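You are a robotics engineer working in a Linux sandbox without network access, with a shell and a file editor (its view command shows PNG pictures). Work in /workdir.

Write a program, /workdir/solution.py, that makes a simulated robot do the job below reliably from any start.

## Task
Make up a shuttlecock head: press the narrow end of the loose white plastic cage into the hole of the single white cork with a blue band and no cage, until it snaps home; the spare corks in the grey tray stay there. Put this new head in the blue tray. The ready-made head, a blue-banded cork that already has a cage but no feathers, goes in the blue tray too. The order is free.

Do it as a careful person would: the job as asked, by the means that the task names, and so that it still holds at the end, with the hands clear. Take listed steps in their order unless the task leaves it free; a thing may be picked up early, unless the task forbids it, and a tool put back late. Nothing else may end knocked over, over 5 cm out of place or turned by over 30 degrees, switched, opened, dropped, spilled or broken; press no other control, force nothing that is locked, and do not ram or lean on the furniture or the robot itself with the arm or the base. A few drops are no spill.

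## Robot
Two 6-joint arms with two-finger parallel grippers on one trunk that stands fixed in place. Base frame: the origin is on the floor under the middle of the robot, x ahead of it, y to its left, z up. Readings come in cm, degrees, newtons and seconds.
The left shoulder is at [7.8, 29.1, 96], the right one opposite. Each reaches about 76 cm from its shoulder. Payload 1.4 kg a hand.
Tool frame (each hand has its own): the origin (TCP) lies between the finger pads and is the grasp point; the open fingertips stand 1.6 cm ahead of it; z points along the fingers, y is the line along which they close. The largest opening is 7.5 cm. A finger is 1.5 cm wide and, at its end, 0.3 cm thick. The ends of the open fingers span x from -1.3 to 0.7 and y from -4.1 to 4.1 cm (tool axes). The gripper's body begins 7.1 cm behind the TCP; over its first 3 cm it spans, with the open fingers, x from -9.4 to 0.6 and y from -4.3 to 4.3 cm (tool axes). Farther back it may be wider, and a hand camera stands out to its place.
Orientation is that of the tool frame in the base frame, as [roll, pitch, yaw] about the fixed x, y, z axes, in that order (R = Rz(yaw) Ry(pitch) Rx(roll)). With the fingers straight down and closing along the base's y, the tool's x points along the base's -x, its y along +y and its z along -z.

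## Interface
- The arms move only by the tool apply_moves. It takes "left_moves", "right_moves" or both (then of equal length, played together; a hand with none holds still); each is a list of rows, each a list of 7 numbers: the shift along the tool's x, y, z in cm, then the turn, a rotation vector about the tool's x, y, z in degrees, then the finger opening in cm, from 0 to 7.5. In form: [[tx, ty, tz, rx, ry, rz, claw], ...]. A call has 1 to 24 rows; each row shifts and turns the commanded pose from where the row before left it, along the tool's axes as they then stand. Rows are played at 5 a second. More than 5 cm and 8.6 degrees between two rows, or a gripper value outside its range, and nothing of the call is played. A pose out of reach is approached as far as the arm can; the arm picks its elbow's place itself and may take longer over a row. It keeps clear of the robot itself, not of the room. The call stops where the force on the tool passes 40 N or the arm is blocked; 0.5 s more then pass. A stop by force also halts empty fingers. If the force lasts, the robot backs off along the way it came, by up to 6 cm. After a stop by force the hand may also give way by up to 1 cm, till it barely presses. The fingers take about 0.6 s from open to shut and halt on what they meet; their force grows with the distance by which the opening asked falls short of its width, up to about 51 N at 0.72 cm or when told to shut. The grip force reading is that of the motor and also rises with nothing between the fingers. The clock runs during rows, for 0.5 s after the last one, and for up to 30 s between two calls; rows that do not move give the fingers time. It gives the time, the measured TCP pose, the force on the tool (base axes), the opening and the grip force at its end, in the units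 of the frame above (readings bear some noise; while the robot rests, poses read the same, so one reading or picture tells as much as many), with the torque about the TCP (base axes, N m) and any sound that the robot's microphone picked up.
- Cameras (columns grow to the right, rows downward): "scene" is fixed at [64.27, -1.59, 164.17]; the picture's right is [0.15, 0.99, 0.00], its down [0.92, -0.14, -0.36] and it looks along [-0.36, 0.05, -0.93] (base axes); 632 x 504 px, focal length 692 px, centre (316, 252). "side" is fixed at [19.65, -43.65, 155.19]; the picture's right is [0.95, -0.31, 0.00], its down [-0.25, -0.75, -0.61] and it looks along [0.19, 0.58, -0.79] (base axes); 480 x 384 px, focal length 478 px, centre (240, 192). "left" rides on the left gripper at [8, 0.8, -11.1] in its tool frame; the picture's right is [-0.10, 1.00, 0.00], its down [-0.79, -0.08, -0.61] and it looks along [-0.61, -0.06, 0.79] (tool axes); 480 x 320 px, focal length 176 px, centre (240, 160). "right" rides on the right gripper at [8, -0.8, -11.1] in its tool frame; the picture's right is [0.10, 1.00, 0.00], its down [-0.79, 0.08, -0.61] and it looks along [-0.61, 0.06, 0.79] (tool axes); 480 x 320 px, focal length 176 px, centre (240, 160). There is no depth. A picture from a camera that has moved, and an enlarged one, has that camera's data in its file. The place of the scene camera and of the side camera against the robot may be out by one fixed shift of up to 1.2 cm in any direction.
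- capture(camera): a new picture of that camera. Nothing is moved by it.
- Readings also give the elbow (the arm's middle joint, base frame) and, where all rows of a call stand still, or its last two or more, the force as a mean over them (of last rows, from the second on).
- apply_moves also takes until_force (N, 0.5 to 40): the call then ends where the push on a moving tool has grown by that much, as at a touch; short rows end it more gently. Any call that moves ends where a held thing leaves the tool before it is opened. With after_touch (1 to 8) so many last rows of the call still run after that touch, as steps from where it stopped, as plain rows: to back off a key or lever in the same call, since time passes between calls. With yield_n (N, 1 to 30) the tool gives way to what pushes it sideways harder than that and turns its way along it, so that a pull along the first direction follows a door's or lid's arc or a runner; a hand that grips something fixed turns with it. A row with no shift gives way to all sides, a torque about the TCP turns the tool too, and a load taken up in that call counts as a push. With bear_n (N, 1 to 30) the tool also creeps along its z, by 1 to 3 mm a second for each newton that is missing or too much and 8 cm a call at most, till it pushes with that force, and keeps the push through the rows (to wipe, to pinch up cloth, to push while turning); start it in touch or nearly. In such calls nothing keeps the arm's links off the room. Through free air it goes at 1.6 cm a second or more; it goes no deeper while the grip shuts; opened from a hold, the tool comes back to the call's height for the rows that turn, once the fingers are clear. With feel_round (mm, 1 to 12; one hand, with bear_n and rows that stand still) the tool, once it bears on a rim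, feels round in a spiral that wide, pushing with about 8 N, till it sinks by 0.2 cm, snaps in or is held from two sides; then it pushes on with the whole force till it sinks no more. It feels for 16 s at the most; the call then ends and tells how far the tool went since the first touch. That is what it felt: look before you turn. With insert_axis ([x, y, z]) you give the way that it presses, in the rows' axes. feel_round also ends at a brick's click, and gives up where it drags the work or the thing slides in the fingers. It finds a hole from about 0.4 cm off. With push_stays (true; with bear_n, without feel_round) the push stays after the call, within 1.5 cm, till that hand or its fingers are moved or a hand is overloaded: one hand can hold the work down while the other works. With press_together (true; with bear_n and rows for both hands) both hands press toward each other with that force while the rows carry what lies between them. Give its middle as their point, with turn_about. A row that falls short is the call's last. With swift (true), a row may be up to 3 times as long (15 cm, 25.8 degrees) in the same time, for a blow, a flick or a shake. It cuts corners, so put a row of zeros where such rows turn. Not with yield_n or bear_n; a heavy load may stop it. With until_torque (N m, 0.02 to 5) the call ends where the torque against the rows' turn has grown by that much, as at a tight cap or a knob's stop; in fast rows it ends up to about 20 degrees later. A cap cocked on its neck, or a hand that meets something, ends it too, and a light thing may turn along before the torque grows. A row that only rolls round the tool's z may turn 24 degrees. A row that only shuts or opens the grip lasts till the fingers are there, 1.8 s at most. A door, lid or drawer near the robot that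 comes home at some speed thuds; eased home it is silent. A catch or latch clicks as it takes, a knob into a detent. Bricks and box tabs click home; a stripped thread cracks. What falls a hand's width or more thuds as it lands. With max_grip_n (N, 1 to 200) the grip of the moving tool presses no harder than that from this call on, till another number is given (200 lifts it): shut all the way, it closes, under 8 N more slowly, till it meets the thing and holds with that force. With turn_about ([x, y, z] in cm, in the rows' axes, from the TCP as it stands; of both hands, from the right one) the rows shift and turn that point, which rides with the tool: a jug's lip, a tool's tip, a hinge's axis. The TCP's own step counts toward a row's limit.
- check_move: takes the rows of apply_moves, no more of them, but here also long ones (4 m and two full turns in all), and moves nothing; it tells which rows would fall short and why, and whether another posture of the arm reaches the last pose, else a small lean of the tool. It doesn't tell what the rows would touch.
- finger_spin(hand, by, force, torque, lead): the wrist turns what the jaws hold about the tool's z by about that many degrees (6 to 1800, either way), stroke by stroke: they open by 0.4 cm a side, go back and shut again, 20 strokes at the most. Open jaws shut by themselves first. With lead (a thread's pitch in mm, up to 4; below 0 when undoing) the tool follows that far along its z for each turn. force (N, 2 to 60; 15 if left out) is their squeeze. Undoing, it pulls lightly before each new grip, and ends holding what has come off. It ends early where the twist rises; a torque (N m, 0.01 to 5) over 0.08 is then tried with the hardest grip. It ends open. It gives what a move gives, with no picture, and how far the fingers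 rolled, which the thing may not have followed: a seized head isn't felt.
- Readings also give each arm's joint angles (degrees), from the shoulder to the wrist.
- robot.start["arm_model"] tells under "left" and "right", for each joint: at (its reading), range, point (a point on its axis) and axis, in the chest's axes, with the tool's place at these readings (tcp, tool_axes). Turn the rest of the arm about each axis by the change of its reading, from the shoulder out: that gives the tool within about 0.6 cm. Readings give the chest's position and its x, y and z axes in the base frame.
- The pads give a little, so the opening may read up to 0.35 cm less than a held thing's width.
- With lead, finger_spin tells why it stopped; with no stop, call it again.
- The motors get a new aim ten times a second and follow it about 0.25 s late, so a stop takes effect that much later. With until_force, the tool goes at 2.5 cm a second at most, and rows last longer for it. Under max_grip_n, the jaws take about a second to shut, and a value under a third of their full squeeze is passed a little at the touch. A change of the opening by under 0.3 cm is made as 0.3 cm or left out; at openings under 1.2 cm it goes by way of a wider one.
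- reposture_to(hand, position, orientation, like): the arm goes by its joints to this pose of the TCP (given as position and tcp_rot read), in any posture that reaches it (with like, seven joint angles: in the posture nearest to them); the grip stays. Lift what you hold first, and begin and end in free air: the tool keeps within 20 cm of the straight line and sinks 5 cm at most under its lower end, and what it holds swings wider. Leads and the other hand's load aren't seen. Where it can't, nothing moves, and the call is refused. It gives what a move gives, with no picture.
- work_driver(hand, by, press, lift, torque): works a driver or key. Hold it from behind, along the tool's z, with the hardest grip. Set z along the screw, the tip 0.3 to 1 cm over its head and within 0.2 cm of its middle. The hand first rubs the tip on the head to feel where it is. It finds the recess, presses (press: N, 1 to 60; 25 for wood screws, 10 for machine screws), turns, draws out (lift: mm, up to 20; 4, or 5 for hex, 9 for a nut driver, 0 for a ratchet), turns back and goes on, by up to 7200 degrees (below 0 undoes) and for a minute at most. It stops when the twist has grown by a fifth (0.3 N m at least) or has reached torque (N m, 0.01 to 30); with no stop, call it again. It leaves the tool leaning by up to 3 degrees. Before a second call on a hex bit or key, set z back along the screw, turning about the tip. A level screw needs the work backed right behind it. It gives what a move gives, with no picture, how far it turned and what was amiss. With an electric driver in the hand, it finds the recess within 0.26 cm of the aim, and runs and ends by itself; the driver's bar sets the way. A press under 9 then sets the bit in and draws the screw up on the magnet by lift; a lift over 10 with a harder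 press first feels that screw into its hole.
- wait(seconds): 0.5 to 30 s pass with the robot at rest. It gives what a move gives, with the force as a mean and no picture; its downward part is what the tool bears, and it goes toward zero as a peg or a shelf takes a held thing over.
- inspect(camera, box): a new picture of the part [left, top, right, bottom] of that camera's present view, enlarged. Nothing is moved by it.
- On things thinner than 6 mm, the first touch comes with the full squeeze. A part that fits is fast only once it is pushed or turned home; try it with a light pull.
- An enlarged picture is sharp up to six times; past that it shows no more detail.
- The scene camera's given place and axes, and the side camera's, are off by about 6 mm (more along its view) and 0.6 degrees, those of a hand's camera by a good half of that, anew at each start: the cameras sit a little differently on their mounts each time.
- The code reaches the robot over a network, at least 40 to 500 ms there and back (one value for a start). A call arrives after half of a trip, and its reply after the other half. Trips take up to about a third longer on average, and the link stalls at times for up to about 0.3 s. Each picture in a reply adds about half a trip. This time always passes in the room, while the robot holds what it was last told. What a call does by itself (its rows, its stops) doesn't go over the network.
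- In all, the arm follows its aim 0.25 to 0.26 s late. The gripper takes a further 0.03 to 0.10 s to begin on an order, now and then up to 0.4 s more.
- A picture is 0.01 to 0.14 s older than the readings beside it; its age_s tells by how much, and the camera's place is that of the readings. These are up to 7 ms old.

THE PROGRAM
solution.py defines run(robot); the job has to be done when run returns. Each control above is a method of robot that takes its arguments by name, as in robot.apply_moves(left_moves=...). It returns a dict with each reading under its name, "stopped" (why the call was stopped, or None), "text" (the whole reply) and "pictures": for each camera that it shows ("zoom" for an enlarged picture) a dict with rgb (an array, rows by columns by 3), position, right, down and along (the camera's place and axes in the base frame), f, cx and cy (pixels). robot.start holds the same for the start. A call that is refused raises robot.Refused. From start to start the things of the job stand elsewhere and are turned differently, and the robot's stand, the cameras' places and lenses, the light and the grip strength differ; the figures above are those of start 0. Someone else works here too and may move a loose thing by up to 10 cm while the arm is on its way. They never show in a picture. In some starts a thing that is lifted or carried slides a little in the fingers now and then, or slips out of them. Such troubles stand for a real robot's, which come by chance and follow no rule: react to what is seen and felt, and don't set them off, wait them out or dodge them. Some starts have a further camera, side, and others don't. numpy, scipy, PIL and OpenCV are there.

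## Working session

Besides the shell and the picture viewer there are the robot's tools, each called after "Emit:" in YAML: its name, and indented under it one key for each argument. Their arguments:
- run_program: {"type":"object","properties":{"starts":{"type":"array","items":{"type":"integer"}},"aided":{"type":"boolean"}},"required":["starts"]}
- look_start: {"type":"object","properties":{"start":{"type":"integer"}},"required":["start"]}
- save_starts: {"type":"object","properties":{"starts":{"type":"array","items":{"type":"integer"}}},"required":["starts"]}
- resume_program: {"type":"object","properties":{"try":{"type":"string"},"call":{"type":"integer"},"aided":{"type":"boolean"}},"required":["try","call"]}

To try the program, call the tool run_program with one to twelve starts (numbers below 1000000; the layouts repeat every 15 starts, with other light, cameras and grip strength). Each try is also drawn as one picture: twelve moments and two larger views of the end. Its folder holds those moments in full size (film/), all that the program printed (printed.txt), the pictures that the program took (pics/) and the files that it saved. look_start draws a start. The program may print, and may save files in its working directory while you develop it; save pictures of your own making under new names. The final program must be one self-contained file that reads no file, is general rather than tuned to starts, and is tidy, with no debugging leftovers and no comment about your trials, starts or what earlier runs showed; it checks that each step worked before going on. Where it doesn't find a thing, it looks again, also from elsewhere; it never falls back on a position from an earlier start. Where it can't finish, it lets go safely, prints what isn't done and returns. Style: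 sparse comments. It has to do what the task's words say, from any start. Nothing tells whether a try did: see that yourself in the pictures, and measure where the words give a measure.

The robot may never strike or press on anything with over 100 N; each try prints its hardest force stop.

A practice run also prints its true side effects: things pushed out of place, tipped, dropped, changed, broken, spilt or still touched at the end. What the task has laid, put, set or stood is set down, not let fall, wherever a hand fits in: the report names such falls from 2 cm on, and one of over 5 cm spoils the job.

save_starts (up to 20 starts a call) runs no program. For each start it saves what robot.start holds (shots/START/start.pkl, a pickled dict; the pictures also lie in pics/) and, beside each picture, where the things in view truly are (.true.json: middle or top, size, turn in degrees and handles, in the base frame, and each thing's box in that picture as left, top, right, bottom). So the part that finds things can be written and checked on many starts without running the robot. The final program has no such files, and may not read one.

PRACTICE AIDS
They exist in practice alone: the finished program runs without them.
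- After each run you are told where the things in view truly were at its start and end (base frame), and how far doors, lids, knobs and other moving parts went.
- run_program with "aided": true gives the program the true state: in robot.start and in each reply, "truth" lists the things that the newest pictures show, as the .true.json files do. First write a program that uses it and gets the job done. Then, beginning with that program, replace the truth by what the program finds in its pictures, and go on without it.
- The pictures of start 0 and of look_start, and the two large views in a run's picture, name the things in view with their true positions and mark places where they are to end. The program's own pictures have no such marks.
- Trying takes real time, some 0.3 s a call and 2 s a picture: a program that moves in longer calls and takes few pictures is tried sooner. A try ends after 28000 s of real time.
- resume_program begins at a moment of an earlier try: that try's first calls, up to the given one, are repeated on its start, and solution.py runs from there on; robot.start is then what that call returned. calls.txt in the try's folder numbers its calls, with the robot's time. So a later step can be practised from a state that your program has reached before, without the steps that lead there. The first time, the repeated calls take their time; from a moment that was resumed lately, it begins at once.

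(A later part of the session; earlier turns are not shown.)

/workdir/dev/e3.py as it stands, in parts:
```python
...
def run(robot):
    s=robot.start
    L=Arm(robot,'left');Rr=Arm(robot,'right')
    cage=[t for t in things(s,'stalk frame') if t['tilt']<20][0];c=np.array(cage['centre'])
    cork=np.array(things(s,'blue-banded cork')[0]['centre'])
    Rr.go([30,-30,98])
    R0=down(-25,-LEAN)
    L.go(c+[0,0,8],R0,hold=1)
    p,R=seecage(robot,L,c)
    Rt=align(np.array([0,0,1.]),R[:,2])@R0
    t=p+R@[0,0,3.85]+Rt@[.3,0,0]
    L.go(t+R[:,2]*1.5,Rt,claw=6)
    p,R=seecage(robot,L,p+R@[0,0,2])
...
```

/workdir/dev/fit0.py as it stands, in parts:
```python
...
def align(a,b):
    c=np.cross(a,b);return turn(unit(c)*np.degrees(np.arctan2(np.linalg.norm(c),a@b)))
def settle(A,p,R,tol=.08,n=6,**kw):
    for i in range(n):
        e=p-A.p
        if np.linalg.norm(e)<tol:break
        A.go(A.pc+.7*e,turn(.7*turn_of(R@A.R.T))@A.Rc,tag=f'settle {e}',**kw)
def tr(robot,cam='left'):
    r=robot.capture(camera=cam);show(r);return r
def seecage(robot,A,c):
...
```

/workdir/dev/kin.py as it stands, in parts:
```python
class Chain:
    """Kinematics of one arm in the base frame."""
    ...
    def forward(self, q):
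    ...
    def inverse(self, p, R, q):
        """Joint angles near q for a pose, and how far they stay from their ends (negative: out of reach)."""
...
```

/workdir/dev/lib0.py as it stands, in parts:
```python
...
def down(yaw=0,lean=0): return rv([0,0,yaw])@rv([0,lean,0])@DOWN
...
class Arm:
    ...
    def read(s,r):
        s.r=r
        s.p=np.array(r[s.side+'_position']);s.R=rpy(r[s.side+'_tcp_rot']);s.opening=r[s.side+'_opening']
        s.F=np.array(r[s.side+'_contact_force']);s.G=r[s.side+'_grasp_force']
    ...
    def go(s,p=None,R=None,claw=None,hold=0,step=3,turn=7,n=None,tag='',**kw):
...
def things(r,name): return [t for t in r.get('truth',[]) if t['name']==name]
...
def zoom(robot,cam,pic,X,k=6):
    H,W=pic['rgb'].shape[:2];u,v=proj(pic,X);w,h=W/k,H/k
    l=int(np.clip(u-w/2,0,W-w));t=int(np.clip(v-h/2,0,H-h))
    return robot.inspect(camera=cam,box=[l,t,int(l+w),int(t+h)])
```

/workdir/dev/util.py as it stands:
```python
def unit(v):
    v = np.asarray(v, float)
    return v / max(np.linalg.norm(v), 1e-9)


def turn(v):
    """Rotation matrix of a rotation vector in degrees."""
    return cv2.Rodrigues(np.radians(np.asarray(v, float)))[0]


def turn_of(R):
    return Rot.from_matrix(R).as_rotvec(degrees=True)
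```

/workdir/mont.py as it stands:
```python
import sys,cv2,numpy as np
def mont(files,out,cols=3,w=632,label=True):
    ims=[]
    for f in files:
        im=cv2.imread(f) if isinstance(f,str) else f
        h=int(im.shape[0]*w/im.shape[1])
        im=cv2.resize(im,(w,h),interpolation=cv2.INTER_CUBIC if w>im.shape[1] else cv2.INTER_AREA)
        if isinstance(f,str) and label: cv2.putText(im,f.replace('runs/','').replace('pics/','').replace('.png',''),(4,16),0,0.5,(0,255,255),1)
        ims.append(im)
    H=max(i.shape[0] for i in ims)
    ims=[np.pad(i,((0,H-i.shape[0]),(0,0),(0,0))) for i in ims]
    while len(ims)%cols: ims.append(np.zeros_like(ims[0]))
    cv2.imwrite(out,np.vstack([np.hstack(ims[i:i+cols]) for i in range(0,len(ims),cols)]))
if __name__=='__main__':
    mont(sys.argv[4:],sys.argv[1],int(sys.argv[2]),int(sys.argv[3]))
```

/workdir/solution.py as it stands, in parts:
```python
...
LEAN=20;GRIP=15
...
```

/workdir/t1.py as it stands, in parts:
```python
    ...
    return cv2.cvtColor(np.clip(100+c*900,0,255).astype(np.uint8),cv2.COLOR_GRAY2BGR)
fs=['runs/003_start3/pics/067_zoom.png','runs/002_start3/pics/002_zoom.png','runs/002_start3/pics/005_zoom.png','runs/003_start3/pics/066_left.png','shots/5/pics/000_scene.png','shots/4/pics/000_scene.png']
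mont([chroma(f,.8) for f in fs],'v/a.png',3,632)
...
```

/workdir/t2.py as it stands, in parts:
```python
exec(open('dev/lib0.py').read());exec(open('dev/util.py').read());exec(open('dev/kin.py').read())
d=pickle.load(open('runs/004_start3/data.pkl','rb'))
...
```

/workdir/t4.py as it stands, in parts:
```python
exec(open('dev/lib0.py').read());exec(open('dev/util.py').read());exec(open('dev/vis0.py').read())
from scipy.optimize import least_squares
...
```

```bash
cd /workdir; R=$(ls -d runs/* | tail -1); sed -e 's/; head cork[^;]*//; s/; stalk frame \[57[^;]*//; s/blue-banded //' $R/printed.txt | cut -c1-220; python3 mont.py v/a.png 4 480 $(ls $R/pics/*zoom.png | tail -n +3)
```

```text
[1.8] right  cmd[ 30. -30.  98.] err[0.27 0.15 0.  ] rot[-0.4 -0.1 -0.1] F[3.  0.8 1.6] M[-0.07, -0.02, -0.05] open 7.5 G 0.0 stop None []
[4.1] left  cmd[45. 15. 85.] err[0.2  0.01 0.67] rot[-0.12 -0.71  0.37] F[ 0.7 -1.8  1.9] M[0.04, 0.03, 0.01] open 7.5 G 0.1 stop None []
cage [45.59 14.18 75.18] [-2.69 -2.81 -1.17] 0.4510378320743354 in tool: ring [ 1.93 -0.53  6.37] axis [-0.29  0.03 -0.96]
[6.1] left  cmd[45.08 14.55 80.4 ] err[0.29 0.06 0.7 ] rot[ 0.28 -0.93 -0.04] F[-0.7 -0.7  2.4] M[0.09, 0.06, 0.01] open 6.0 G 0.1 stop None []
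cage [45.39 14.37 75.22] [-2.52 -2.58 -1.39] 0.6729791169123663 in tool: ring [ 0.94 -0.1   1.81] axis [-0.36  0.01 -0.93]
[7.9] left  cmd[44.97 14.65 78.95] err[0.28 0.02 0.58] rot[ 0.24 -0.81 -0.08] F[-0.2 -0.1  1. ] M[0.09, 0.04, 0.02] open 6.0 G 0.1 stop None []
[8.8] left settle [-0.28 -0.02 -0.58] cmd[44.78 14.64 78.54] err[0.31 0.02 0.59] rot[ 0.16 -1.04 -0.19] F[ 0.3 -0.6  1.1] M[0.05, 0.04, 0.0] open 6.0 G 0.0 stop None []
[9.8] left settle [-0.12 -0.01 -0.18] cmd[44.69 14.64 78.41] err[0.24 0.02 0.41] rot[-0.05 -0.72 -0.19] F[-1.4  0.6  1.2] M[0.06, -0.03, -0.03] open 6.0 G 0.1 stop None []
[10.7] left settle [ 0.04 -0.01  0.13] cmd[44.72 14.63 78.49] err[ 0.2  -0.02  0.34] rot[-0.12 -0.64 -0.28] F[-0.3 -0.1  2. ] M[-0.01, 0.03, -0.03] open 6.0 G 0.1 stop None []
[11.6] left settle [0.05 0.04 0.12] cmd[44.76 14.66 78.58] err[ 0.17 -0.01  0.26] rot[-0.22 -0.54 -0.35] F[-0.2  0.3  1.5] M[0.01, 0.01, 0.0] open 6.0 G 0.1 stop None []
[12.5] left settle [0.04 0.   0.11] cmd[44.79 14.67 78.65] err[0.1  0.04 0.19] rot[-0.06 -0.34 -0.05] F[ 2.1 -1.8 -0.3] M[0.05, 0.0, 0.03] open 6.0 G 0.1 stop None []
[13.5] left settle [ 0.08 -0.06  0.11] cmd[44.85 14.63 78.72] err[-0.03 -0.03  0.12] rot[ 0.11 -0.21 -0.11] F[-0.2  1.1  1.1] M[-0.02, 0.08, 0.05] open 6.0 G 0.0 stop None []
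cage [45.28 14.35 75.25] [-2.49 -2.34 -1.79] 0.8543909715701329 in tool: ring [-0.39  0.05 -0.11] axis [-0.35  0.   -0.94]
[18.1] left close cmd[44.85 14.63 78.72] err[0.17 0.   0.17] rot[-0.1  -0.45  0.05] F[0.1 0.1 0.3] M[0.02, -0.01, 0.0] open 3.79 G 11.0 stop None []
    truth: cork [41.6, 8.1, 76.1] y46.0 t0; stalk frame [45.1, 15.0, 77.0] y-90.0 t0
cage [45.4  14.33 75.25] [-2.46 -2.49 -1.51] 0.6724986910909707 in tool: ring [-0.31 -0.03 -0.08] axis [-0.35 -0.   -0.94]
[20.3] left lift cmd[44.85 14.63 83.72] err[-0.14  0.21 -0.8 ] rot[0.35 0.55 0.15] F[ 1.7 -0.4 -3.2] M[0.0, -0.07, 0.04] open 3.79 G 10.6 stop None []
    truth: cork [41.6, 8.1, 76.1] y46.0 t0; stalk frame [44.7, 15.1, 81.0] y-90.0 t1
cage [45.01 14.52 79.23] [-1.84 -1.56 -1.32] 1.0692478468585151 in tool: ring [-0.3  -0.09 -0.05] axis [-0.35 -0.   -0.94]
[22.7] left  cmd[41.75  7.63 83.77] err[-0.07  0.26 -0.44] rot[ 0.06  0.58 -0.17] F[-1.6  1.1 -1.8] M[-0.06, 0.0, -0.06] open 3.79 G 11.6 stop None []
    truth: cork [41.6, 8.1, 76.1] y46.0 t0; stalk frame [41.9, 8.5, 81.4] y-90.0 t1
[24.0] left servo [-0.3  -0.4  -1.35] cmd[41.51  7.31 82.69] err[0.29 0.05 0.46] rot[-0.6  -0.44 -0.05] F[0.4 0.3 1.5] M[0.0, 0.05, -0.08] open 3.79 G 10.5 stop None []
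    truth: cork [41.6, 8.1, 76.1] y46.0 t0; stalk frame [42.1, 8.0, 81.3] y-90.0 t1
[25.2] left servo [-0.5   0.1  -1.25] cmd[41.11  7.39 81.69] err[0.2  0.15 0.54] rot[-0.56 -0.35 -0.05] F[0.4 0.7 1.7] M[0.02, 0.06, -0.02] open 3.79 G 11.1 stop None []
    truth: cork [41.6, 8.1, 76.1] y46.0 t0; stalk frame [41.6, 8.2, 80.4] y-90.0 t1
[26.4] left servo [ 0.   -0.1  -0.35] cmd[41.11  7.31 81.41] err[0.21 0.05 0.51] rot[-0.56 -0.35 -0.15] F[0.4 0.8 2.2] M[0.0, 0.1, -0.05] open 3.79 G 11.2 stop None []
    truth: cork [41.6, 8.1, 76.1] y46.0 t0; stalk frame [41.6, 8.1, 80.1] y-90.0 t1
[28.4] left down cmd[41.11  7.31 81.11] err[0.22 0.07 0.5 ] rot[-0.56 -0.35 -0.15] F[ 1.1  0.1 -0.1] M[0.04, 0.04, -0.09] open 3.79 G 11.1 stop None []
    truth: cork [41.6, 8.1, 76.1] y46.0 t0; stalk frame [41.6, 8.1, 79.7] y-90.0 t1
[30.0] left down cmd[41.11  7.31 80.81] err[0.29 0.03 0.59] rot[-0.6  -0.44 -0.05] F[0.4 0.7 2.5] M[-0.03, 0.04, -0.03] open 3.79 G 11.2 stop None []
    truth: cork [41.6, 8.1, 76.1] y46.0 t0; stalk frame [41.7, 8.0, 79.6] y-90.0 t1
[31.9] left down cmd[41.11  7.31 80.51] err[0.29 0.02 0.64] rot[-0.64 -0.53 -0.05] F[-0.2  0.7  1.5] M[-0.01, 0.05, -0.08] open 3.79 G 11.0 stop None []
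    truth: cork [41.6, 8.1, 76.1] y46.0 t0; stalk frame [41.7, 8.0, 79.3] y-90.0 t1
[33.5] left down cmd[41.11  7.31 80.21] err[ 0.55 -0.14  0.82] rot[-0.97 -1.04 -0.09] F[-1.   0.3  2.4] M[-0.02, 0.02, -0.04] open 3.79 G 10.5 stop None []
    truth: cork [41.8, 8.0, 76.2] y46.0 t12; stalk frame [42.0, 7.8, 79.2] y-89.0 t2
[35.4] left down cmd[41.11  7.31 79.91] err[ 0.76 -0.32  1.05] rot[-1.3  -1.55 -0.14] F[-0.2  1.5  3.4] M[-0.02, 0.06, -0.06] open 3.76 G 8.9 stop None []
    truth: cork [41.8, 7.9, 76.2] y47.0 t15; stalk frame [42.1, 7.7, 79.2] y-87.0 t0
[36.9] left down cmd[41.11  7.31 79.61] err[ 0.85 -0.39  1.29] rot[-1.34 -1.86 -0.1 ] F[-0.1  1.   4.2] M[0.02, 0.1, -0.06] open 3.72 G 15.1 stop None []
    truth: cork [41.8, 7.9, 76.2] y48.0 t16; stalk frame [42.2, 7.6, 79.2] y-86.0 t1
[38.8] left down cmd[41.11  7.31 79.31] err[ 1.03 -0.46  1.55] rot[-1.58 -2.41 -0.1 ] F[ 0.  -0.5  5.9] M[0.05, 0.14, -0.04] open 3.71 G 15.1 stop None []
    truth: cork [41.9, 7.9, 76.2] y48.0 t17; stalk frame [42.3, 7.6, 79.2] y-85.0 t2
[40.4] left down cmd[41.11  7.31 79.01] err[ 1.36 -0.62  1.75] rot[-1.95 -3.24 -0.  ] F[0.5 0.8 5.1] M[0.03, 0.04, 0.04] open 3.71 G 14.8 stop None []
    truth: cork [41.9, 7.8, 76.2] y48.0 t21; stalk frame [42.6, 7.5, 79.1] y-85.0 t6
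[42.3] left down cmd[41.11  7.31 78.71] err[ 1.67 -0.77  1.93] rot[-2.27 -3.97  0.09] F[0.2 0.5 5.8] M[-0.01, 0.02, -0.02] open 3.71 G 14.1 stop None []
    truth: cork [42.0, 7.8, 76.2] y49.0 t25; stalk frame [42.7, 7.4, 79.0] y-85.0 t10
[43.9] left down cmd[41.11  7.31 78.41] err[ 1.91 -0.91  2.12] rot[-2.52 -4.52  0.09] F[ 1.1 -0.2  5.8] M[-0.03, -0.02, -0.02] open 3.71 G 14.6 stop None []
    truth: cork [42.0, 7.8, 76.2] y49.0 t28; stalk frame [42.9, 7.3, 79.0] y-85.0 t13
[45.7] left down cmd[41.11  7.31 78.11] err[ 2.07 -0.97  2.31] rot[-2.72 -4.97  0.09] F[-0.1  0.5  6.2] M[0.03, 0.02, -0.02] open 3.71 G 14.7 stop None []
    truth: cork [41.9, 7.8, 76.2] y50.0 t31; stalk frame [43.0, 7.2, 78.9] y-85.0 t16
[47.3] left down cmd[41.11  7.31 77.81] err[ 2.44 -1.17  2.36] rot[-3.16 -5.76  0.14] F[-0.1  0.   5.8] M[0.03, -0.03, 0.04] open 3.71 G 14.2 stop None []
    truth: cork [41.9, 7.8, 76.2] y51.0 t37; stalk frame [43.2, 7.1, 78.8] y-86.0 t23
[49.1] left down cmd[41.11  7.31 77.51] err[ 1.14 -0.37  0.85] rot[-1.05 -2.54  0.15] F[ 1.3 -0.2  1.7] M[0.0, -0.09, -0.04] open 3.7 G 14.5 stop None []
    truth: cork [39.0, 9.3, 76.3] y56.0 t68; stalk frame [41.4, 8.2, 77.8] y-94.0 t53
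[50.7] left down cmd[41.11  7.31 77.21] err[ 0.76 -0.1   0.65] rot[-0.59 -1.76  0.09] F[0.2 0.6 0.9] M[0.0, -0.05, 0.05] open 3.7 G 14.1 stop None []
    truth: cork [38.4, 9.6, 76.3] y58.0 t74; stalk frame [40.9, 8.5, 77.5] y-97.0 t59
[52.6] left up cmd[41.11  7.31 84.21] err[ 0.09  0.42 -0.65] rot[0.73 0.27 0.14] F[ 0.2  0.4 -2.5] M[-0.01, -0.07, 0.05] open 3.7 G 14.3 stop None []
    truth: cork [37.8, 10.0, 81.9] y57.0 t61; stalk frame [40.1, 8.9, 83.3] y-99.0 t63
```

View /workdir/v/a.png

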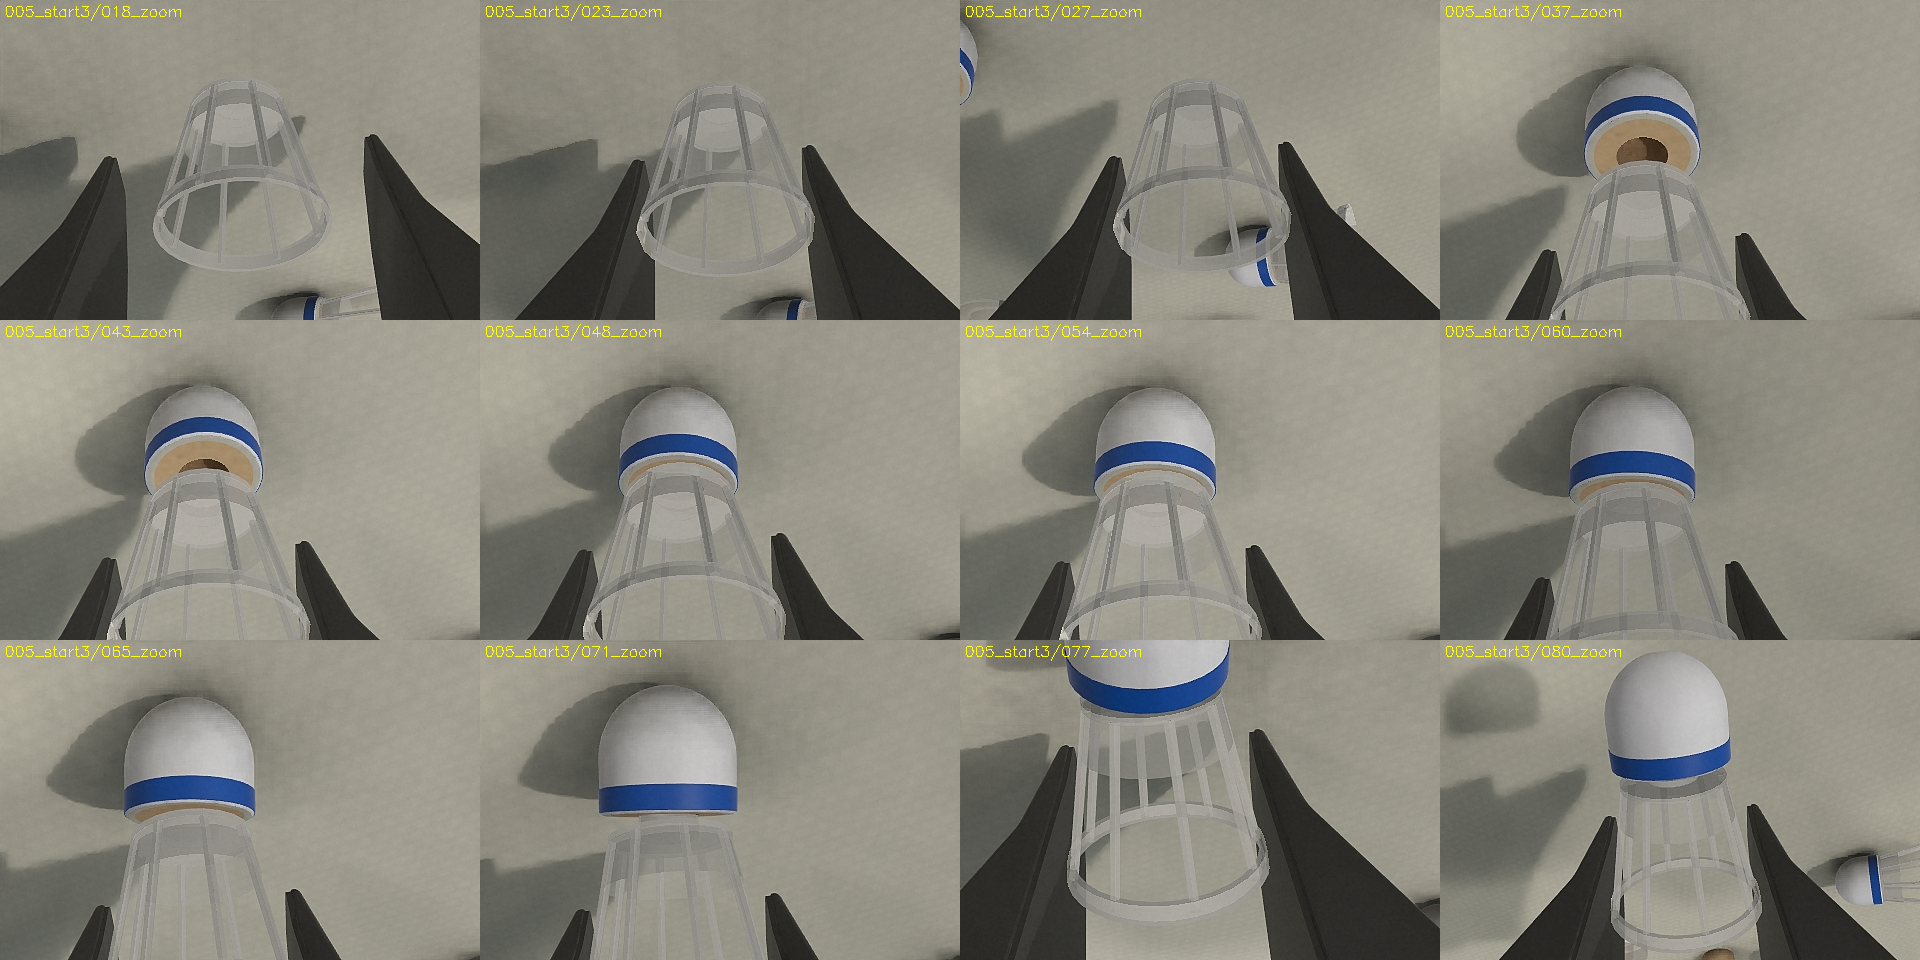

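```bash
cd /workdir; cat > t5.py <<'E'
exec(open('dev/lib0.py').read());exec(open('dev/util.py').read());exec(open('dev/kin.py').read())
import re
st=pickle.load(open('shots/3/start.pkl','rb'));c=Chain(st,'left')
def arr(s):return np.array([float(x) for x in s.replace(',',' ').split()])
for run,R0 in(('003_start3',down(0)),('005_start3',align(np.array([0,0,1.]),turn([-2.69,-2.81,-1.17])[:,2])@down(-25,-20) if 0 else turn([-2.7,-2.8,0])@down(-25,-20))):
    T=[];E=[]
    for l in open(f'runs/{run}/printed.txt'):
        m=re.search(r'\[([\d.]+)\] left .*cmd\[(.*?)\] err\[(.*?)\] rot\[(.*?)\] F\[(.*?)\] M\[(.*?)\]',l)
        if not m:continue
        pc,e,ro,F,M=[arr(m.group(i)) for i in range(2,7)]
        q,_=c.inverse(pc+e,R0,c.q0);J=c.forward(q)[2]
        dq=np.linalg.solve(J,np.r_[e,ro])
        Js=np.vstack([np.degrees(J[:3])/100,J[3:]]);tau=Js.T@np.r_[F,M]
        T.append(tau);E.append(dq)
        if run[2]=='5' and float(m.group(1))>26:print(m.group(1),dq,tau)
    T,E=np.array(T),np.array(E)
    for j in range(6):
        k=np.polyfit(np.radians(E[:,j]),T[:,j],1);print(run,j,k,'corr',np.corrcoef(E[:,j],T[:,j])[0,1].round(2),'range',E[:,j].min().round(2),E[:,j].max().round(2))
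    if run[2]=='3':
        print(E[3:22])
E
python3 t5.py
```

```text
003_start3 0 [45.69  0.09] corr 0.46 range -0.27 0.34
003_start3 1 [-34.18  -0.21] corr -0.44 range -1.15 0.98
003_start3 2 [102.7  -0.3] corr 0.69 range -1.23 1.19
003_start3 3 [-104.86   -0.06] corr -0.51 range -0.64 0.52
003_start3 4 [-14.2   -0.16] corr -0.11 range -0.31 -0.0
003_start3 5 [11.56  0.01] corr 0.46 range -0.39 0.34
[[ 0.23 -0.92  0.6  -0.29 -0.21  0.13]
 [ 0.24 -0.91 -0.23  0.22 -0.21  0.14]
 [ 0.23 -0.93  0.19  0.1  -0.31  0.13]
 [ 0.25 -0.86  0.6  -0.04 -0.22  0.15]
 [ 0.17 -0.96  0.99 -0.32 -0.22  0.17]
 [ 0.21 -1.14  1.19 -0.47 -0.28  0.21]
 [ 0.23 -0.89  0.97 -0.59 -0.25  0.23]
 [ 0.2  -0.57  0.38 -0.31 -0.25  0.2 ]
 [ 0.2  -0.33 -0.1  -0.08 -0.25  0.1 ]
 [ 0.1  -0.06 -0.57  0.12 -0.25  0.  ]
 [ 0.04  0.23 -0.17  0.06 -0.25 -0.06]
 [-0.    0.46 -0.53  0.29 -0.29 -0.1 ]
 [ 0.03  0.64 -0.1   0.12 -0.23 -0.07]
 [ 0.    0.75  0.05  0.09 -0.2  -0.1 ]
 [-0.04  0.98 -0.37  0.27 -0.2  -0.14]
 [ 0.03  0.34  0.65 -0.01 -0.23 -0.07]
 [ 0.1  -0.44  0.42 -0.27 -0.22 -0.  ]
 [ 0.22 -0.75  0.78 -0.54 -0.25  0.12]
 [ 0.29 -0.69  0.27 -0.18 -0.21  0.19]]
26.4 [-0.36 -0.7  -0.08  0.18 -0.46 -0.35] [-0.32 -0.78 -0.48 -0.02  0.08 -0.06]
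28.4 [-0.39 -0.7  -0.06  0.15 -0.48 -0.38] [-0.19 -0.03 -0.24 -0.15  0.09 -0.11]
30.0 [-0.38 -0.73 -0.23  0.25 -0.42 -0.29] [-0.31 -0.98 -0.64 -0.11  0.08 -0.04]
31.9 [-0.36 -0.84 -0.15  0.19 -0.4  -0.28] [-0.12 -0.48 -0.16  0.08  0.02 -0.08]
33.5 [-0.37 -0.89 -0.39 -0.13 -0.42 -0.32] [ 0.16 -0.81 -0.26  0.11 -0.09 -0.02]
35.4 [-0.32 -1.05 -0.58 -0.39 -0.42 -0.32] [-0.43 -1.19 -0.5   0.08  0.12 -0.09]
36.9 [-0.25 -1.3  -0.72 -0.27 -0.25 -0.27] [-0.28 -1.52 -0.8   0.01  0.07 -0.08]
38.8 [-0.26 -1.64 -0.69 -0.56 -0.17 -0.32] [ 0.22 -2.31 -1.54 -0.25 -0.12 -0.  ]
40.4 [-0.25 -1.77 -0.74 -1.28 -0.01 -0.27] [-0.45 -2.05 -1.32 -0.24  0.18 -0.  ]
42.3 [-0.25 -1.86 -0.84 -1.87  0.14 -0.24] [-0.21 -2.39 -1.51 -0.29  0.06 -0.03]
43.9 [-0.23 -1.95 -1.01 -2.21  0.22 -0.25] [-0.17 -2.62 -1.98 -0.61  0.05 -0.02]
45.7 [-0.25 -2.18 -0.99 -2.5   0.28 -0.29] [-0.14 -2.52 -1.51 -0.23  0.06 -0.04]
47.3 [-0.26 -2.05 -1.07 -3.45  0.34 -0.28] [-0.02 -2.46 -1.54 -0.32  0.04  0.03]
49.1 [-0.21 -0.71 -0.42 -1.59  0.41 -0.25] [-0.19 -0.98 -0.98 -0.46  0.12 -0.07]
50.7 [-0.27 -0.74 -0.07 -1.01  0.34 -0.34] [-0.31 -0.38 -0.21 -0.06  0.15  0.01]
52.6 [-0.38  0.82  0.26 -0.48  0.34 -0.41] [-0.24  0.93  0.64  0.09  0.12  0.01]
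005_start3 0 [38.59  0.06] corr 0.42 range -0.47 0.13
005_start3 1 [72.16  0.18] corr 0.96 range -2.18 0.92
005_start3 2 [81.55 -0.17] corr 0.85 range -1.07 0.51
005_start3 3 [ 7.13 -0.03] corr 0.48 range -3.45 0.4
005_start3 4 [-0.69  0.03] corr -0.04 range -0.48 0.53
005_start3 5 [8.6  0.02] corr 0.48 range -0.41 0.26
```

```bash
cd /workdir; cat > dev/e4.py <<'E'
K=np.radians([80,80,80,10,10,10.])
def run(robot):
    s=robot.start
    L=Arm(robot,'left');Rr=Arm(robot,'right');ch=Chain(s,'left')
    cage=[t for t in things(s,'stalk frame') if t['tilt']<20][0];c=np.array(cage['centre'])
    cork=np.array(things(s,'blue-banded cork')[0]['centre'])
    Rr.go([30,-30,98])
    R0=down(-25,-LEAN)
    L.go(c+[0,0,8],R0,hold=1)
    p,R=seecage(robot,L,c)
    Rt=align(np.array([0,0,1.]),R[:,2])@R0
    t=p+R@[0,0,3.85]+Rt@[.3,0,0]
    L.go(t+R[:,2]*1.5,Rt,claw=6)
    p,R=seecage(robot,L,p+R@[0,0,2])
    t=p+R@[0,0,3.85]+Rt@[.3,0,0]
    L.go(t);settle(L,t,Rt,n=3)
    L.go(claw=0,hold=6,max_grip_n=GRIP,tag='close');tr(robot)
    p,R=seecage(robot,L,p+R@[0,0,2]);inh=L.R.T@(p+R@[0,0,2]-L.p)
    L.go(L.pc+[0,0,5],tag='lift');r=tr(robot)
    p,R=seecage(robot,L,L.p+L.R@inh);peg=L.R.T@(p-L.p);ax=L.R.T@R[:,2]
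    def held(r): return np.array(min(things(r,'stalk frame'),key=lambda t:np.linalg.norm(t['centre']-L.p))['centre'])
    goal=cork+[0,0,1.15+2+.6]
    L.go(L.pc+goal-held(r)+[0,0,1]);r=tr(robot)
    for i in range(8):
        e=goal-held(r)
        if np.linalg.norm(e[:2])<.05 and abs(e[2])<.35 and i:break
        L.go(L.pc+.7*e,tag=f'servo {e}');r=tr(robot)
    zoom(robot,'left',r['pictures']['left'],cork+[0,0,2],4)
    p0,Rd=L.p.copy(),L.R.copy();a=-Rd@ax
    q=ch.inverse(L.p,L.R,ch.q0)[0];bias=ch.inverse(L.pc,L.Rc,q)[0]-q;print('bias',bias)
    integ=np.zeros(6);last=0
    for i,(adv,F) in enumerate([(.3,0),(.3,0),(.3,0),(.2,1)]+[(.1,f) for f in (2,4,6,8,10,12,14,16,18,20,23,26,29)]):
        depth=(L.p-p0)@a
        q=ch.inverse(L.p,L.R,q)[0];qd=ch.inverse(p0+a*depth,Rd,q)[0]
        if F:integ+=.5*(qd-q)
        qd=ch.inverse(p0+a*(depth+adv),Rd,q)[0]
        J=ch.forward(qd)[2];tau=(np.degrees(J[:3]).T@(F*a)+J[3:].T@np.cross(Rd@peg,F*a))/100
        pc,Rc,_,_=ch.forward(qd+bias+integ+tau/K)
        r=L.go(pc,Rc,n=3,hold=2,tag=f'F{F}')
        d=L.p-p0;print('      depth %.2f'%(d@a),'lat',d-a*(d@a),'rot',turn_of(L.R@Rd.T),'mean',r['left_mean force'])
        r=tr(robot)
        if i%2:zoom(robot,'left',r['pictures']['left'],cork+[0,0,2],4)
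    pc,Rc,_,_=ch.forward(qd+bias)
    L.go(pc,Rc,n=8,tag='unload');tr(robot)
    L.go(L.pc+[0,0,7],tag='up');r=tr(robot)
    zoom(robot,'left',r['pictures']['left'],L.p-[0,0,2],3)
E
(cat dev/lib0.py dev/util.py dev/kin.py dev/vis0.py dev/fit0.py dev/e4.py; echo "LEAN=20;GRIP=30") > solution.py
cat > sh.sh <<'E'
R=${1:-$(ls -d runs/* | tail -1)}; sed -e 's/; head cork[^;]*//; s/; stalk frame \[\(57\|52\|62\)\.6[^;]*//; s/blue-banded //; s/cmd\[[^]]*\]//; s/stop None//; s/ M\[[^]]*\]//' $R/printed.txt | awk '/^    truth|^      depth/{printf " |%s",$0;next}{printf "\n%s",$0}' | tr -s ' ' | cut -c1-330
E
```

```text
(no output)
```

Emit:
run_program:
  starts: [3]
  aided: true

```text
start 3: the program crashed; ended at 54 s after 63 calls; force stops 1, the hardest at 40 N; side effects: blue cork is still touched; frame is still touched; picture: runs/006_start3/film.png
truly, at the start (base frame, cm): blue-banded cork middle [41.6, 8.1, 76.1], turned 46.0 degrees; heads tray middle [36.7, -20.3, 76.7], turned 37.0 degrees; head cork middle [57.3, 11.1, 76.3], turned 84.0 degrees; stalk frame middle [45.0, 15.0, 77.0], turned -90.0 degrees; stalk frame middle [57.6, 13.7, 76.6], turned 84.0 degrees; clear tape roll middle [57.7, -5.2, 75.7], turned -90.0 degrees; feather middle [46.7, 43.0, 76.1], turned -140.0 degrees; feather middle [47.7, 43.1, 76.2], turned -145.0 degrees; feather middle [61.9, -22.0, 75.2], turned -98.0 degrees; feather middle [46.0, 43.3, 75.2], turned -170.0 degrees; feather middle [46.2, 45.0, 75.2], turned -172.0 degrees; feather middle [63.5, -21.7, 75.3], turned -85.0 degrees; black-banded cork middle [65.4, 5.1, 76.2], turned -31.0 degrees; feather middle [50.0, 43.8, 75.9], turned 173.0 degrees; cork band middle [66.1, 4.6, 76.4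], turned -31.0 degrees; feather middle [44.1, 47.5, 76.1], turned -122.0 degrees
truly, at the end (base frame, cm): blue-banded cork middle [44.1, 6.1, 76.2], turned 60.0 degrees; heads tray middle [36.7, -20.3, 76.7], turned 37.0 degrees; head cork middle [57.3, 11.1, 76.3], turned 84.0 degrees; stalk frame middle [42.0, 8.0, 77.1], turned -80.0 degrees; stalk frame middle [57.6, 13.7, 76.6], turned 84.0 degrees; clear tape roll middle [57.7, -5.2, 75.7], turned -90.0 degrees; black-banded cork middle [65.4, 5.1, 76.2], turned -31.0 degrees; bare cork middle [64.4, -0.5, 76.3], turned -90.0 degrees; cork band middle [66.1, 4.6, 76.4], turned -31.0 degrees; feather middle [46.7, 43.0, 76.1], turned -140.0 degrees; feather middle [47.7, 43.1, 76.2], turned -145.0 degrees; feather middle [61.9, -22.0, 75.2], turned -98.0 degrees; feather middle [46.0, 43.3, 75.2], turned -170.0 degrees; feather middle [63.5, -21.7, 75.3], turned -85.0 degrees; round label middle [72.4, -14.3, 75.3], turned -95.0 degrees; white feather middle [78.6, -2.1, 77.2], turned -100.0 degrees
ed cork [43.6, 6.2, 76.2] y61.0 t56; head cork [57.3, 11.1, 76.3] y84.0 t81; stalk frame [41.8, 8.1, 77.1] y-76.0 t23; stalk frame [57.6, 13.7, 76.6] y84.0 t81
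[48.2] left F18 cmd[36.36 10.75 72.47] err[ 5.72 -3.85  5.07] rot[ -8.32 -12.24  -0.28] F[ 1.4 -1.5 19. ] M[0.27, 0.18, 0.02] open 3.66 G 28.0 stop None []
      depth 4.37 lat [ 0.43 -0.35  0.03] rot [-0.79 -1.07 -0.22] mean [0.29, -1.3, 18.97]
    truth: blue-banded cork [43.6, 6.2, 76.2] y58.0 t57; head cork [57.3, 11.1, 76.3] y84.0 t81; stalk frame [41.8, 8.1, 77.1] y-76.0 t23; stalk frame [57.6, 13.7, 76.6] y84.0 t81
[50.4] left F20 cmd[35.55 11.31 72.02] err[ 6.51 -4.39  5.46] rot[ -9.28 -13.71  -0.23] F[ 0.2 -0.6 20.4] M[0.15, 0.17, -0.01] open 3.65 G 28.3 stop None []
      depth 4.43 lat [ 0.4  -0.33  0.03] rot [-0.58 -0.84 -0.08] mean [-0.86, -0.7, 20.53]
    truth: blue-banded cork [43.6, 6.2, 76.2] y56.0 t57; head cork [57.3, 11.1, 76.3] y84.0 t81; stalk frame [41.8, 8.1, 77.1] y-76.0 t24; stalk frame [57.6, 13.7, 76.6] y84.0 t81
[52.6] left F23 cmd[34.45 12.05 71.44] err[ 7.32 -4.98  5.83] rot[-10.36 -15.29  -0.2 ] F[-0.3 -1.6 22.6] M[0.15, 0.12, -0.02] open 3.65 G 28.4 stop None []
      depth 4.62 lat [ 0.11 -0.18  0.01] rot [-0.21 -0.24 -0.04] mean [-0.82, -0.53, 22.18]
    truth: blue-banded cork [43.6, 6.2, 76.2] y55.0 t58; head cork [57.3, 11.1, 76.3] y84.0 t81; stalk frame [41.8, 8.1, 77.1] y-76.0 t24; stalk frame [57.6, 13.7, 76.6] y84.0 t81
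[54.1] left F26 cmd[33.48 12.72 70.74] err[ 9.04 -5.97  6.5 ] rot[-12.54 -19.27  -0.17] F[ 0.  -0.6  1.3] M[-0.01, -0.07, 0.0] open 3.55 G 27.1 stop stopped in row 3 (left hand): the force on the tool passed its limit at 40 N (the readings are from after the stop); the commanded pose is now the measured one ['stops so far: 1, the hardest at 40 N', 'stopped in row 3 (left hand): the force on the tool passed its limit at 40 N (the readings are from after the stop); the commanded pose is now the measured one']
Traceback (most recent call last):
  File "solution.py", line 230, in run
    d=L.p-p0;print('      depth %.2f'%(d@a),'lat',d-a*(d@a),'rot',turn_of(L.R@Rd.T),'mean',r['left_mean force'])
                                                                                           ~^^^^^^^^^^^^^^^^^^^
KeyError: 'left_mean force'
```

```bash
cd /workdir; R=$(ls -d runs/* | tail -1); sh sh.sh | tail -n +9; python3 mont.py v/a.png 5 380 $(ls $R/pics/*zoom.png | tail -n 10)
```

```text
[9.7] left settle [-0.1 -0.03 -0.12] err[ 0.24 -0.01 0.49] rot[ 0.17 -0.73 -0.43] F[-0.4 0.1 2.7] open 6.0 G 0.1 []
[12.8] left close err[ 0.24 -0.04 0.32] rot[ 0.09 -0.69 -0.17] F[-1.1 0.6 1. ] open 3.74 G 26.7 [] | truth: cork [41.6, 8.1, 76.1] y46.0 t0; stalk frame [45.0, 14.9, 77.0] y-90.0 t1
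cage [45.34 14.41 75.2 ] [-1.41 -2.8 -1.3 ] 0.682091449046358 in tool: ring [-0.27 -0.02 -0.18] axis [-0.35 -0.02 -0.94]
[15.0] left lift err[-0.25 0.15 -0.69] rot[ 0.5 0.44 -0.21] F[ 0. -0.3 -3.3] open 3.74 G 26.6 [] | truth: cork [41.6, 8.1, 76.1] y46.0 t0; stalk frame [44.4, 15.1, 81.0] y-90.0 t2
cage [44.77 14.64 79.16] [-0.72 -1.77 -1.17] 1.0780265149900055 in tool: ring [-0.25 -0.03 -0.17] axis [-0.35 -0.03 -0.94]
[17.4] left err[ 0.09 -0.08 0.22] rot[-0.37 -0.37 -0.41] F[-2.8 3.7 -1.4] open 3.74 G 27.1 [] | truth: cork [41.6, 8.1, 76.1] y46.0 t0; stalk frame [42.2, 8.3, 81.7] y-90.0 t1
[18.5] left servo [-0.6 -0.2 -1.85] err[ 0.43 -0.14 0.52] rot[-0.5 -0.65 -0.31] F[ 1.4 -0.2 2.8] open 3.74 G 27.0 [] | truth: cork [41.6, 8.1, 76.1] y46.0 t0; stalk frame [42.2, 8.1, 80.8] y-90.0 t1
[19.7] left servo [-0.6 0. -0.95] err[ 0.33 -0.11 0.53] rot[-0.42 -0.46 -0.31] F[ 1.4 -0.5 1.5] open 3.74 G 26.7 [] | truth: cork [41.6, 8.1, 76.1] y46.0 t0; stalk frame [41.6, 8.1, 80.1] y-90.0 t1
bias [ 0.19 0.38 0.64 -0.4 0.29 0.41]
[21.9] left F0 err[ 0.22 -0.09 0.39] rot[-0.42 -0.46 -0.31] F[0.6 0.9 2.7] open 3.74 G 27.7 [] | depth 0.42 lat [-0.12 0.03 -0.01] rot [0. 0. 0.] mean [0.01, 0.61, 1.96] | truth: cork [41.6, 8.1, 76.1] y46.0 t0; stalk frame [41.6, 8.2, 79.7] y-90.0 t1
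[23.9] left F0 err[ 0.27 -0.1 0.58] rot[-0.42 -0.46 -0.31] F[0.7 0.5 2.1] open 3.74 G 27.4 [] | depth 0.67 lat [-0.07 0.02 -0. ] rot [0. 0. 0.] mean [-0.57, 0.54, 2.17] | truth: cork [41.6, 8.1, 76.1] y46.0 t0; stalk frame [41.6, 8.1, 79.4] y-90.0 t1
[26.2] left F0 err[ 0.2 -0.06 0.7 ] rot[-0.46 -0.55 -0.31] F[-0.3 0.1 3. ] open 3.74 G 26.6 [] | depth 0.78 lat [-0.14 0.05 -0.01] rot [-0.04 -0.09 0. ] mean [0.18, 0.41, 2.43] | truth: cork [41.6, 8.1, 76.1] y46.0 t0; stalk frame [41.6, 8.1, 79.3] y-90.0 t1
[28.3] left F1 err[ 0.31 -0.06 0.8 ] rot[-0.55 -1.12 -0.19] F[-1.3 0.9 2.3] open 3.74 G 26.9 [] | depth 0.99 lat [-0.23 0.2 -0.02] rot [ 0.29 -0.02 0.12] mean [-1.24, 1.39, 2.21] | truth: cork [41.6, 8.2, 76.2] y46.0 t6; stalk frame [41.5, 8.3, 79.1] y-89.0 t2
[30.7] left F2 err[0.17 0.01 0.39] rot[-0.43 -0.69 -0.17] F[-1.9 1.6 1.2] open 3.72 G 25.5 [] | depth 1.77 lat [-0.54 0.36 -0.04] rot [0.66 1.02 0.08] mean [-2.52, 1.97, 1.9] | truth: cork [42.5, 7.4, 76.2] y74.0 t42; stalk frame [41.2, 8.5, 78.8] y-73.0 t9
[32.6] left F4 err[0.1 0. 0.46] rot[-0.23 -0.35 -0.05] F[-0.5 0.8 1.8] open 3.72 G 25.4 [] | depth 3.02 lat [-0.9 0.54 -0.06] rot [1.32 2.04 0.15] mean [-1.23, 1.63, 1.99] | truth: cork [42.6, 7.0, 76.2] y50.0 t77; stalk frame [40.9, 8.7, 77.5] y-73.0 t8
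[34.9] left F6 err[ 0.51 -0.23 1.71] rot[-0.8 -1.29 0.09] F[-1.6 2.1 8.7] open 3.72 G 25.3 [] | depth 3.59 lat [-0.58 0.39 -0.04] rot [0.87 1.25 0.22] mean [-2.27, 1.81, 8.93] | truth: cork [43.1, 6.5, 76.2] y58.0 t57; stalk frame [41.1, 8.6, 77.1] y-73.0 t6
[36.9] left F8 err[ 1.71 -1.15 2.51] rot[-2.59 -3.92 0.2 ] F[-2.9 2.3 10. ] open 3.68 G 26.2 [] | depth 3.95 lat [ 0.35 -0.36 0.03] rot [-0.58 -0.84 0.22] mean [-3.02, 2.36, 10.45] | truth: cork [43.4, 6.4, 76.2] y62.0 t57; stalk frame [41.6, 8.2, 77.1] y-75.0 t18
[39.1] left F10 err[ 2.46 -1.64 3.33] rot[-3.72 -5.48 0.18] F[-2.6 1.5 13.6] open 3.68 G 26.8 [] | depth 4.02 lat [ 0.36 -0.31 0.03] rot [-0.66 -0.8 0.08] mean [-2.8, 1.47, 13.69] | truth: cork [43.4, 6.4, 76.2] y62.0 t57; stalk frame [41.6, 8.2, 77.1] y-75.0 t18
[41.1] left F12 err[ 3.26 -2.13 3.85] rot[-4.76 -7.08 -0.03] F[-1.4 0.9 14.2] open 3.68 G 26.6 [] | depth 4.06 lat [ 0.41 -0.27 0.03] rot [-0.58 -0.84 -0.18] mean [-1.21, 0.1, 14.21] | truth: cork [43.5, 6.3, 76.2] y62.0 t57; stalk frame [41.7, 8.1, 77.1] y-75.0 t19
[43.4] left F14 err[ 4.05 -2.69 4.31] rot[-5.8 -8.58 -0.11] F[-0.7 -0.2 15.1] open 3.68 G 26.2 [] | depth 4.11 lat [ 0.42 -0.32 0.03] rot [-0.54 -0.74 -0.18] mean [-1.38, 0.43, 15.93] | truth: cork [43.5, 6.3, 76.2] y62.0 t57; stalk frame [41.7, 8.1, 77.1] y-76.0 t20
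[45.9] left F16 err[ 4.96 -3.3 4.64] rot[ -7.18 -10.63 -0.14] F[ 0.1 -0.1 17.5] open 3.66 G 29.2 [] | depth 4.27 lat [ 0.52 -0.39 0.04] rot [-0.87 -1.25 -0.12] mean [0.09, -1.01, 17.22] | truth: cork [43.6, 6.2, 76.2] y61.0 t56; stalk frame [41.8, 8.1, 77.1] y-76.0 t23
[48.2] left F18 err[ 5.72 -3.85 5.07] rot[ -8.32 -12.24 -0.28] F[ 1.4 -1.5 19. ] open 3.66 G 28.0 [] | depth 4.37 lat [ 0.43 -0.35 0.03] rot [-0.79 -1.07 -0.22] mean [0.29, -1.3, 18.97] | truth: cork [43.6, 6.2, 76.2] y58.0 t57; stalk frame [41.8, 8.1, 77.1] y-76.0 t23
[50.4] left F20 err[ 6.51 -4.39 5.46] rot[ -9.28 -13.71 -0.23] F[ 0.2 -0.6 20.4] open 3.65 G 28.3 [] | depth 4.43 lat [ 0.4 -0.33 0.03] rot [-0.58 -0.84 -0.08] mean [-0.86, -0.7, 20.53] | truth: cork [43.6, 6.2, 76.2] y56.0 t57; stalk frame [41.8, 8.1, 77.1] y-76.0 t24
[52.6] left F23 err[ 7.32 -4.98 5.83] rot[-10.36 -15.29 -0.2 ] F[-0.3 -1.6 22.6] open 3.65 G 28.4 [] | depth 4.62 lat [ 0.11 -0.18 0.01] rot [-0.21 -0.24 -0.04] mean [-0.82, -0.53, 22.18] | truth: cork [43.6, 6.2, 76.2] y55.0 t58; stalk frame [41.8, 8.1, 77.1] y-76.0 t24
[54.1] left F26 err[ 9.04 -5.97 6.5 ] rot[-12.54 -19.27 -0.17] F[ 0. -0.6 1.3] open 3.55 G 27.1 stop stopped in row 3 (left hand): the force on the tool passed its limit at 40 N (the readings are from after the stop); the commanded pose is now the measured one ['stops so far: 1, the hardest at 40 N', 'stopped in row 3 (left hand
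Traceback (most recent call last):
 File "solution.py", line 230, in run
 d=L.p-p0;print(' depth %.2f'%(d@a),'lat',d-a*(d@a),'rot',turn_of(L.R@Rd.T),'mean',r['left_mean force'])
 ~^^^^^^^^^^^^^^^^^^^
KeyError: 'left_mean force'
```

View /workdir/v/a.png

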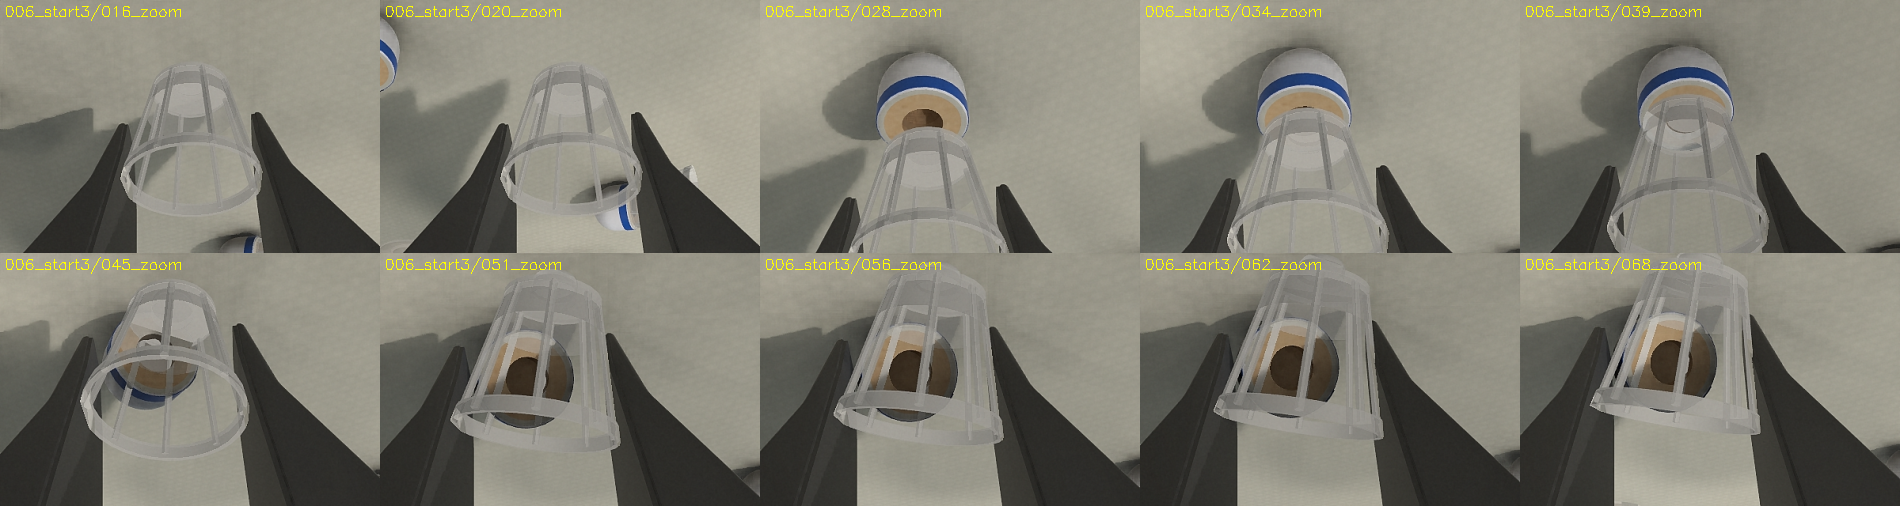

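```bash
cd /workdir; cat > dev/e5.py <<'E'
import io,contextlib
def run(robot):
    s=robot.start
    L=Arm(robot,'left');ch=Chain(s,'left')
    def go(*a,**k):
        with contextlib.redirect_stdout(io.StringIO()):return L.go(*a,**k)
    go([42,8,88],down(-30,-15));go([42,8,83],hold=1)
    qc=ch.inverse(L.pc,L.Rc,ch.q0)[0]
    for j in range(5):
        q0=ch.inverse(L.p,L.R,qc)[0];p0=L.p.copy();Jp=ch.forward(q0)[2][:3,j]
        out=[];c=0;oth=0
        st=.12 if j in(1,2) else .08
        for d in [st]*20+[-st]*28+[st]*8:
            qc[j]+=d;c+=d;pc,Rc,_,_=ch.forward(qc);go(pc,Rc)
            m=(L.p-p0)@Jp/(Jp@Jp);out.append(m);oth=max(oth,np.linalg.norm(L.p-p0-m*Jp))
        print('joint',j,'cm/deg',Jp,'other %.2f'%oth,' '.join('%d'%round(x*100) for x in np.diff([0]+out)))
E
cat dev/lib0.py dev/util.py dev/kin.py dev/e5.py > solution.py
```

```text
(no output)
```

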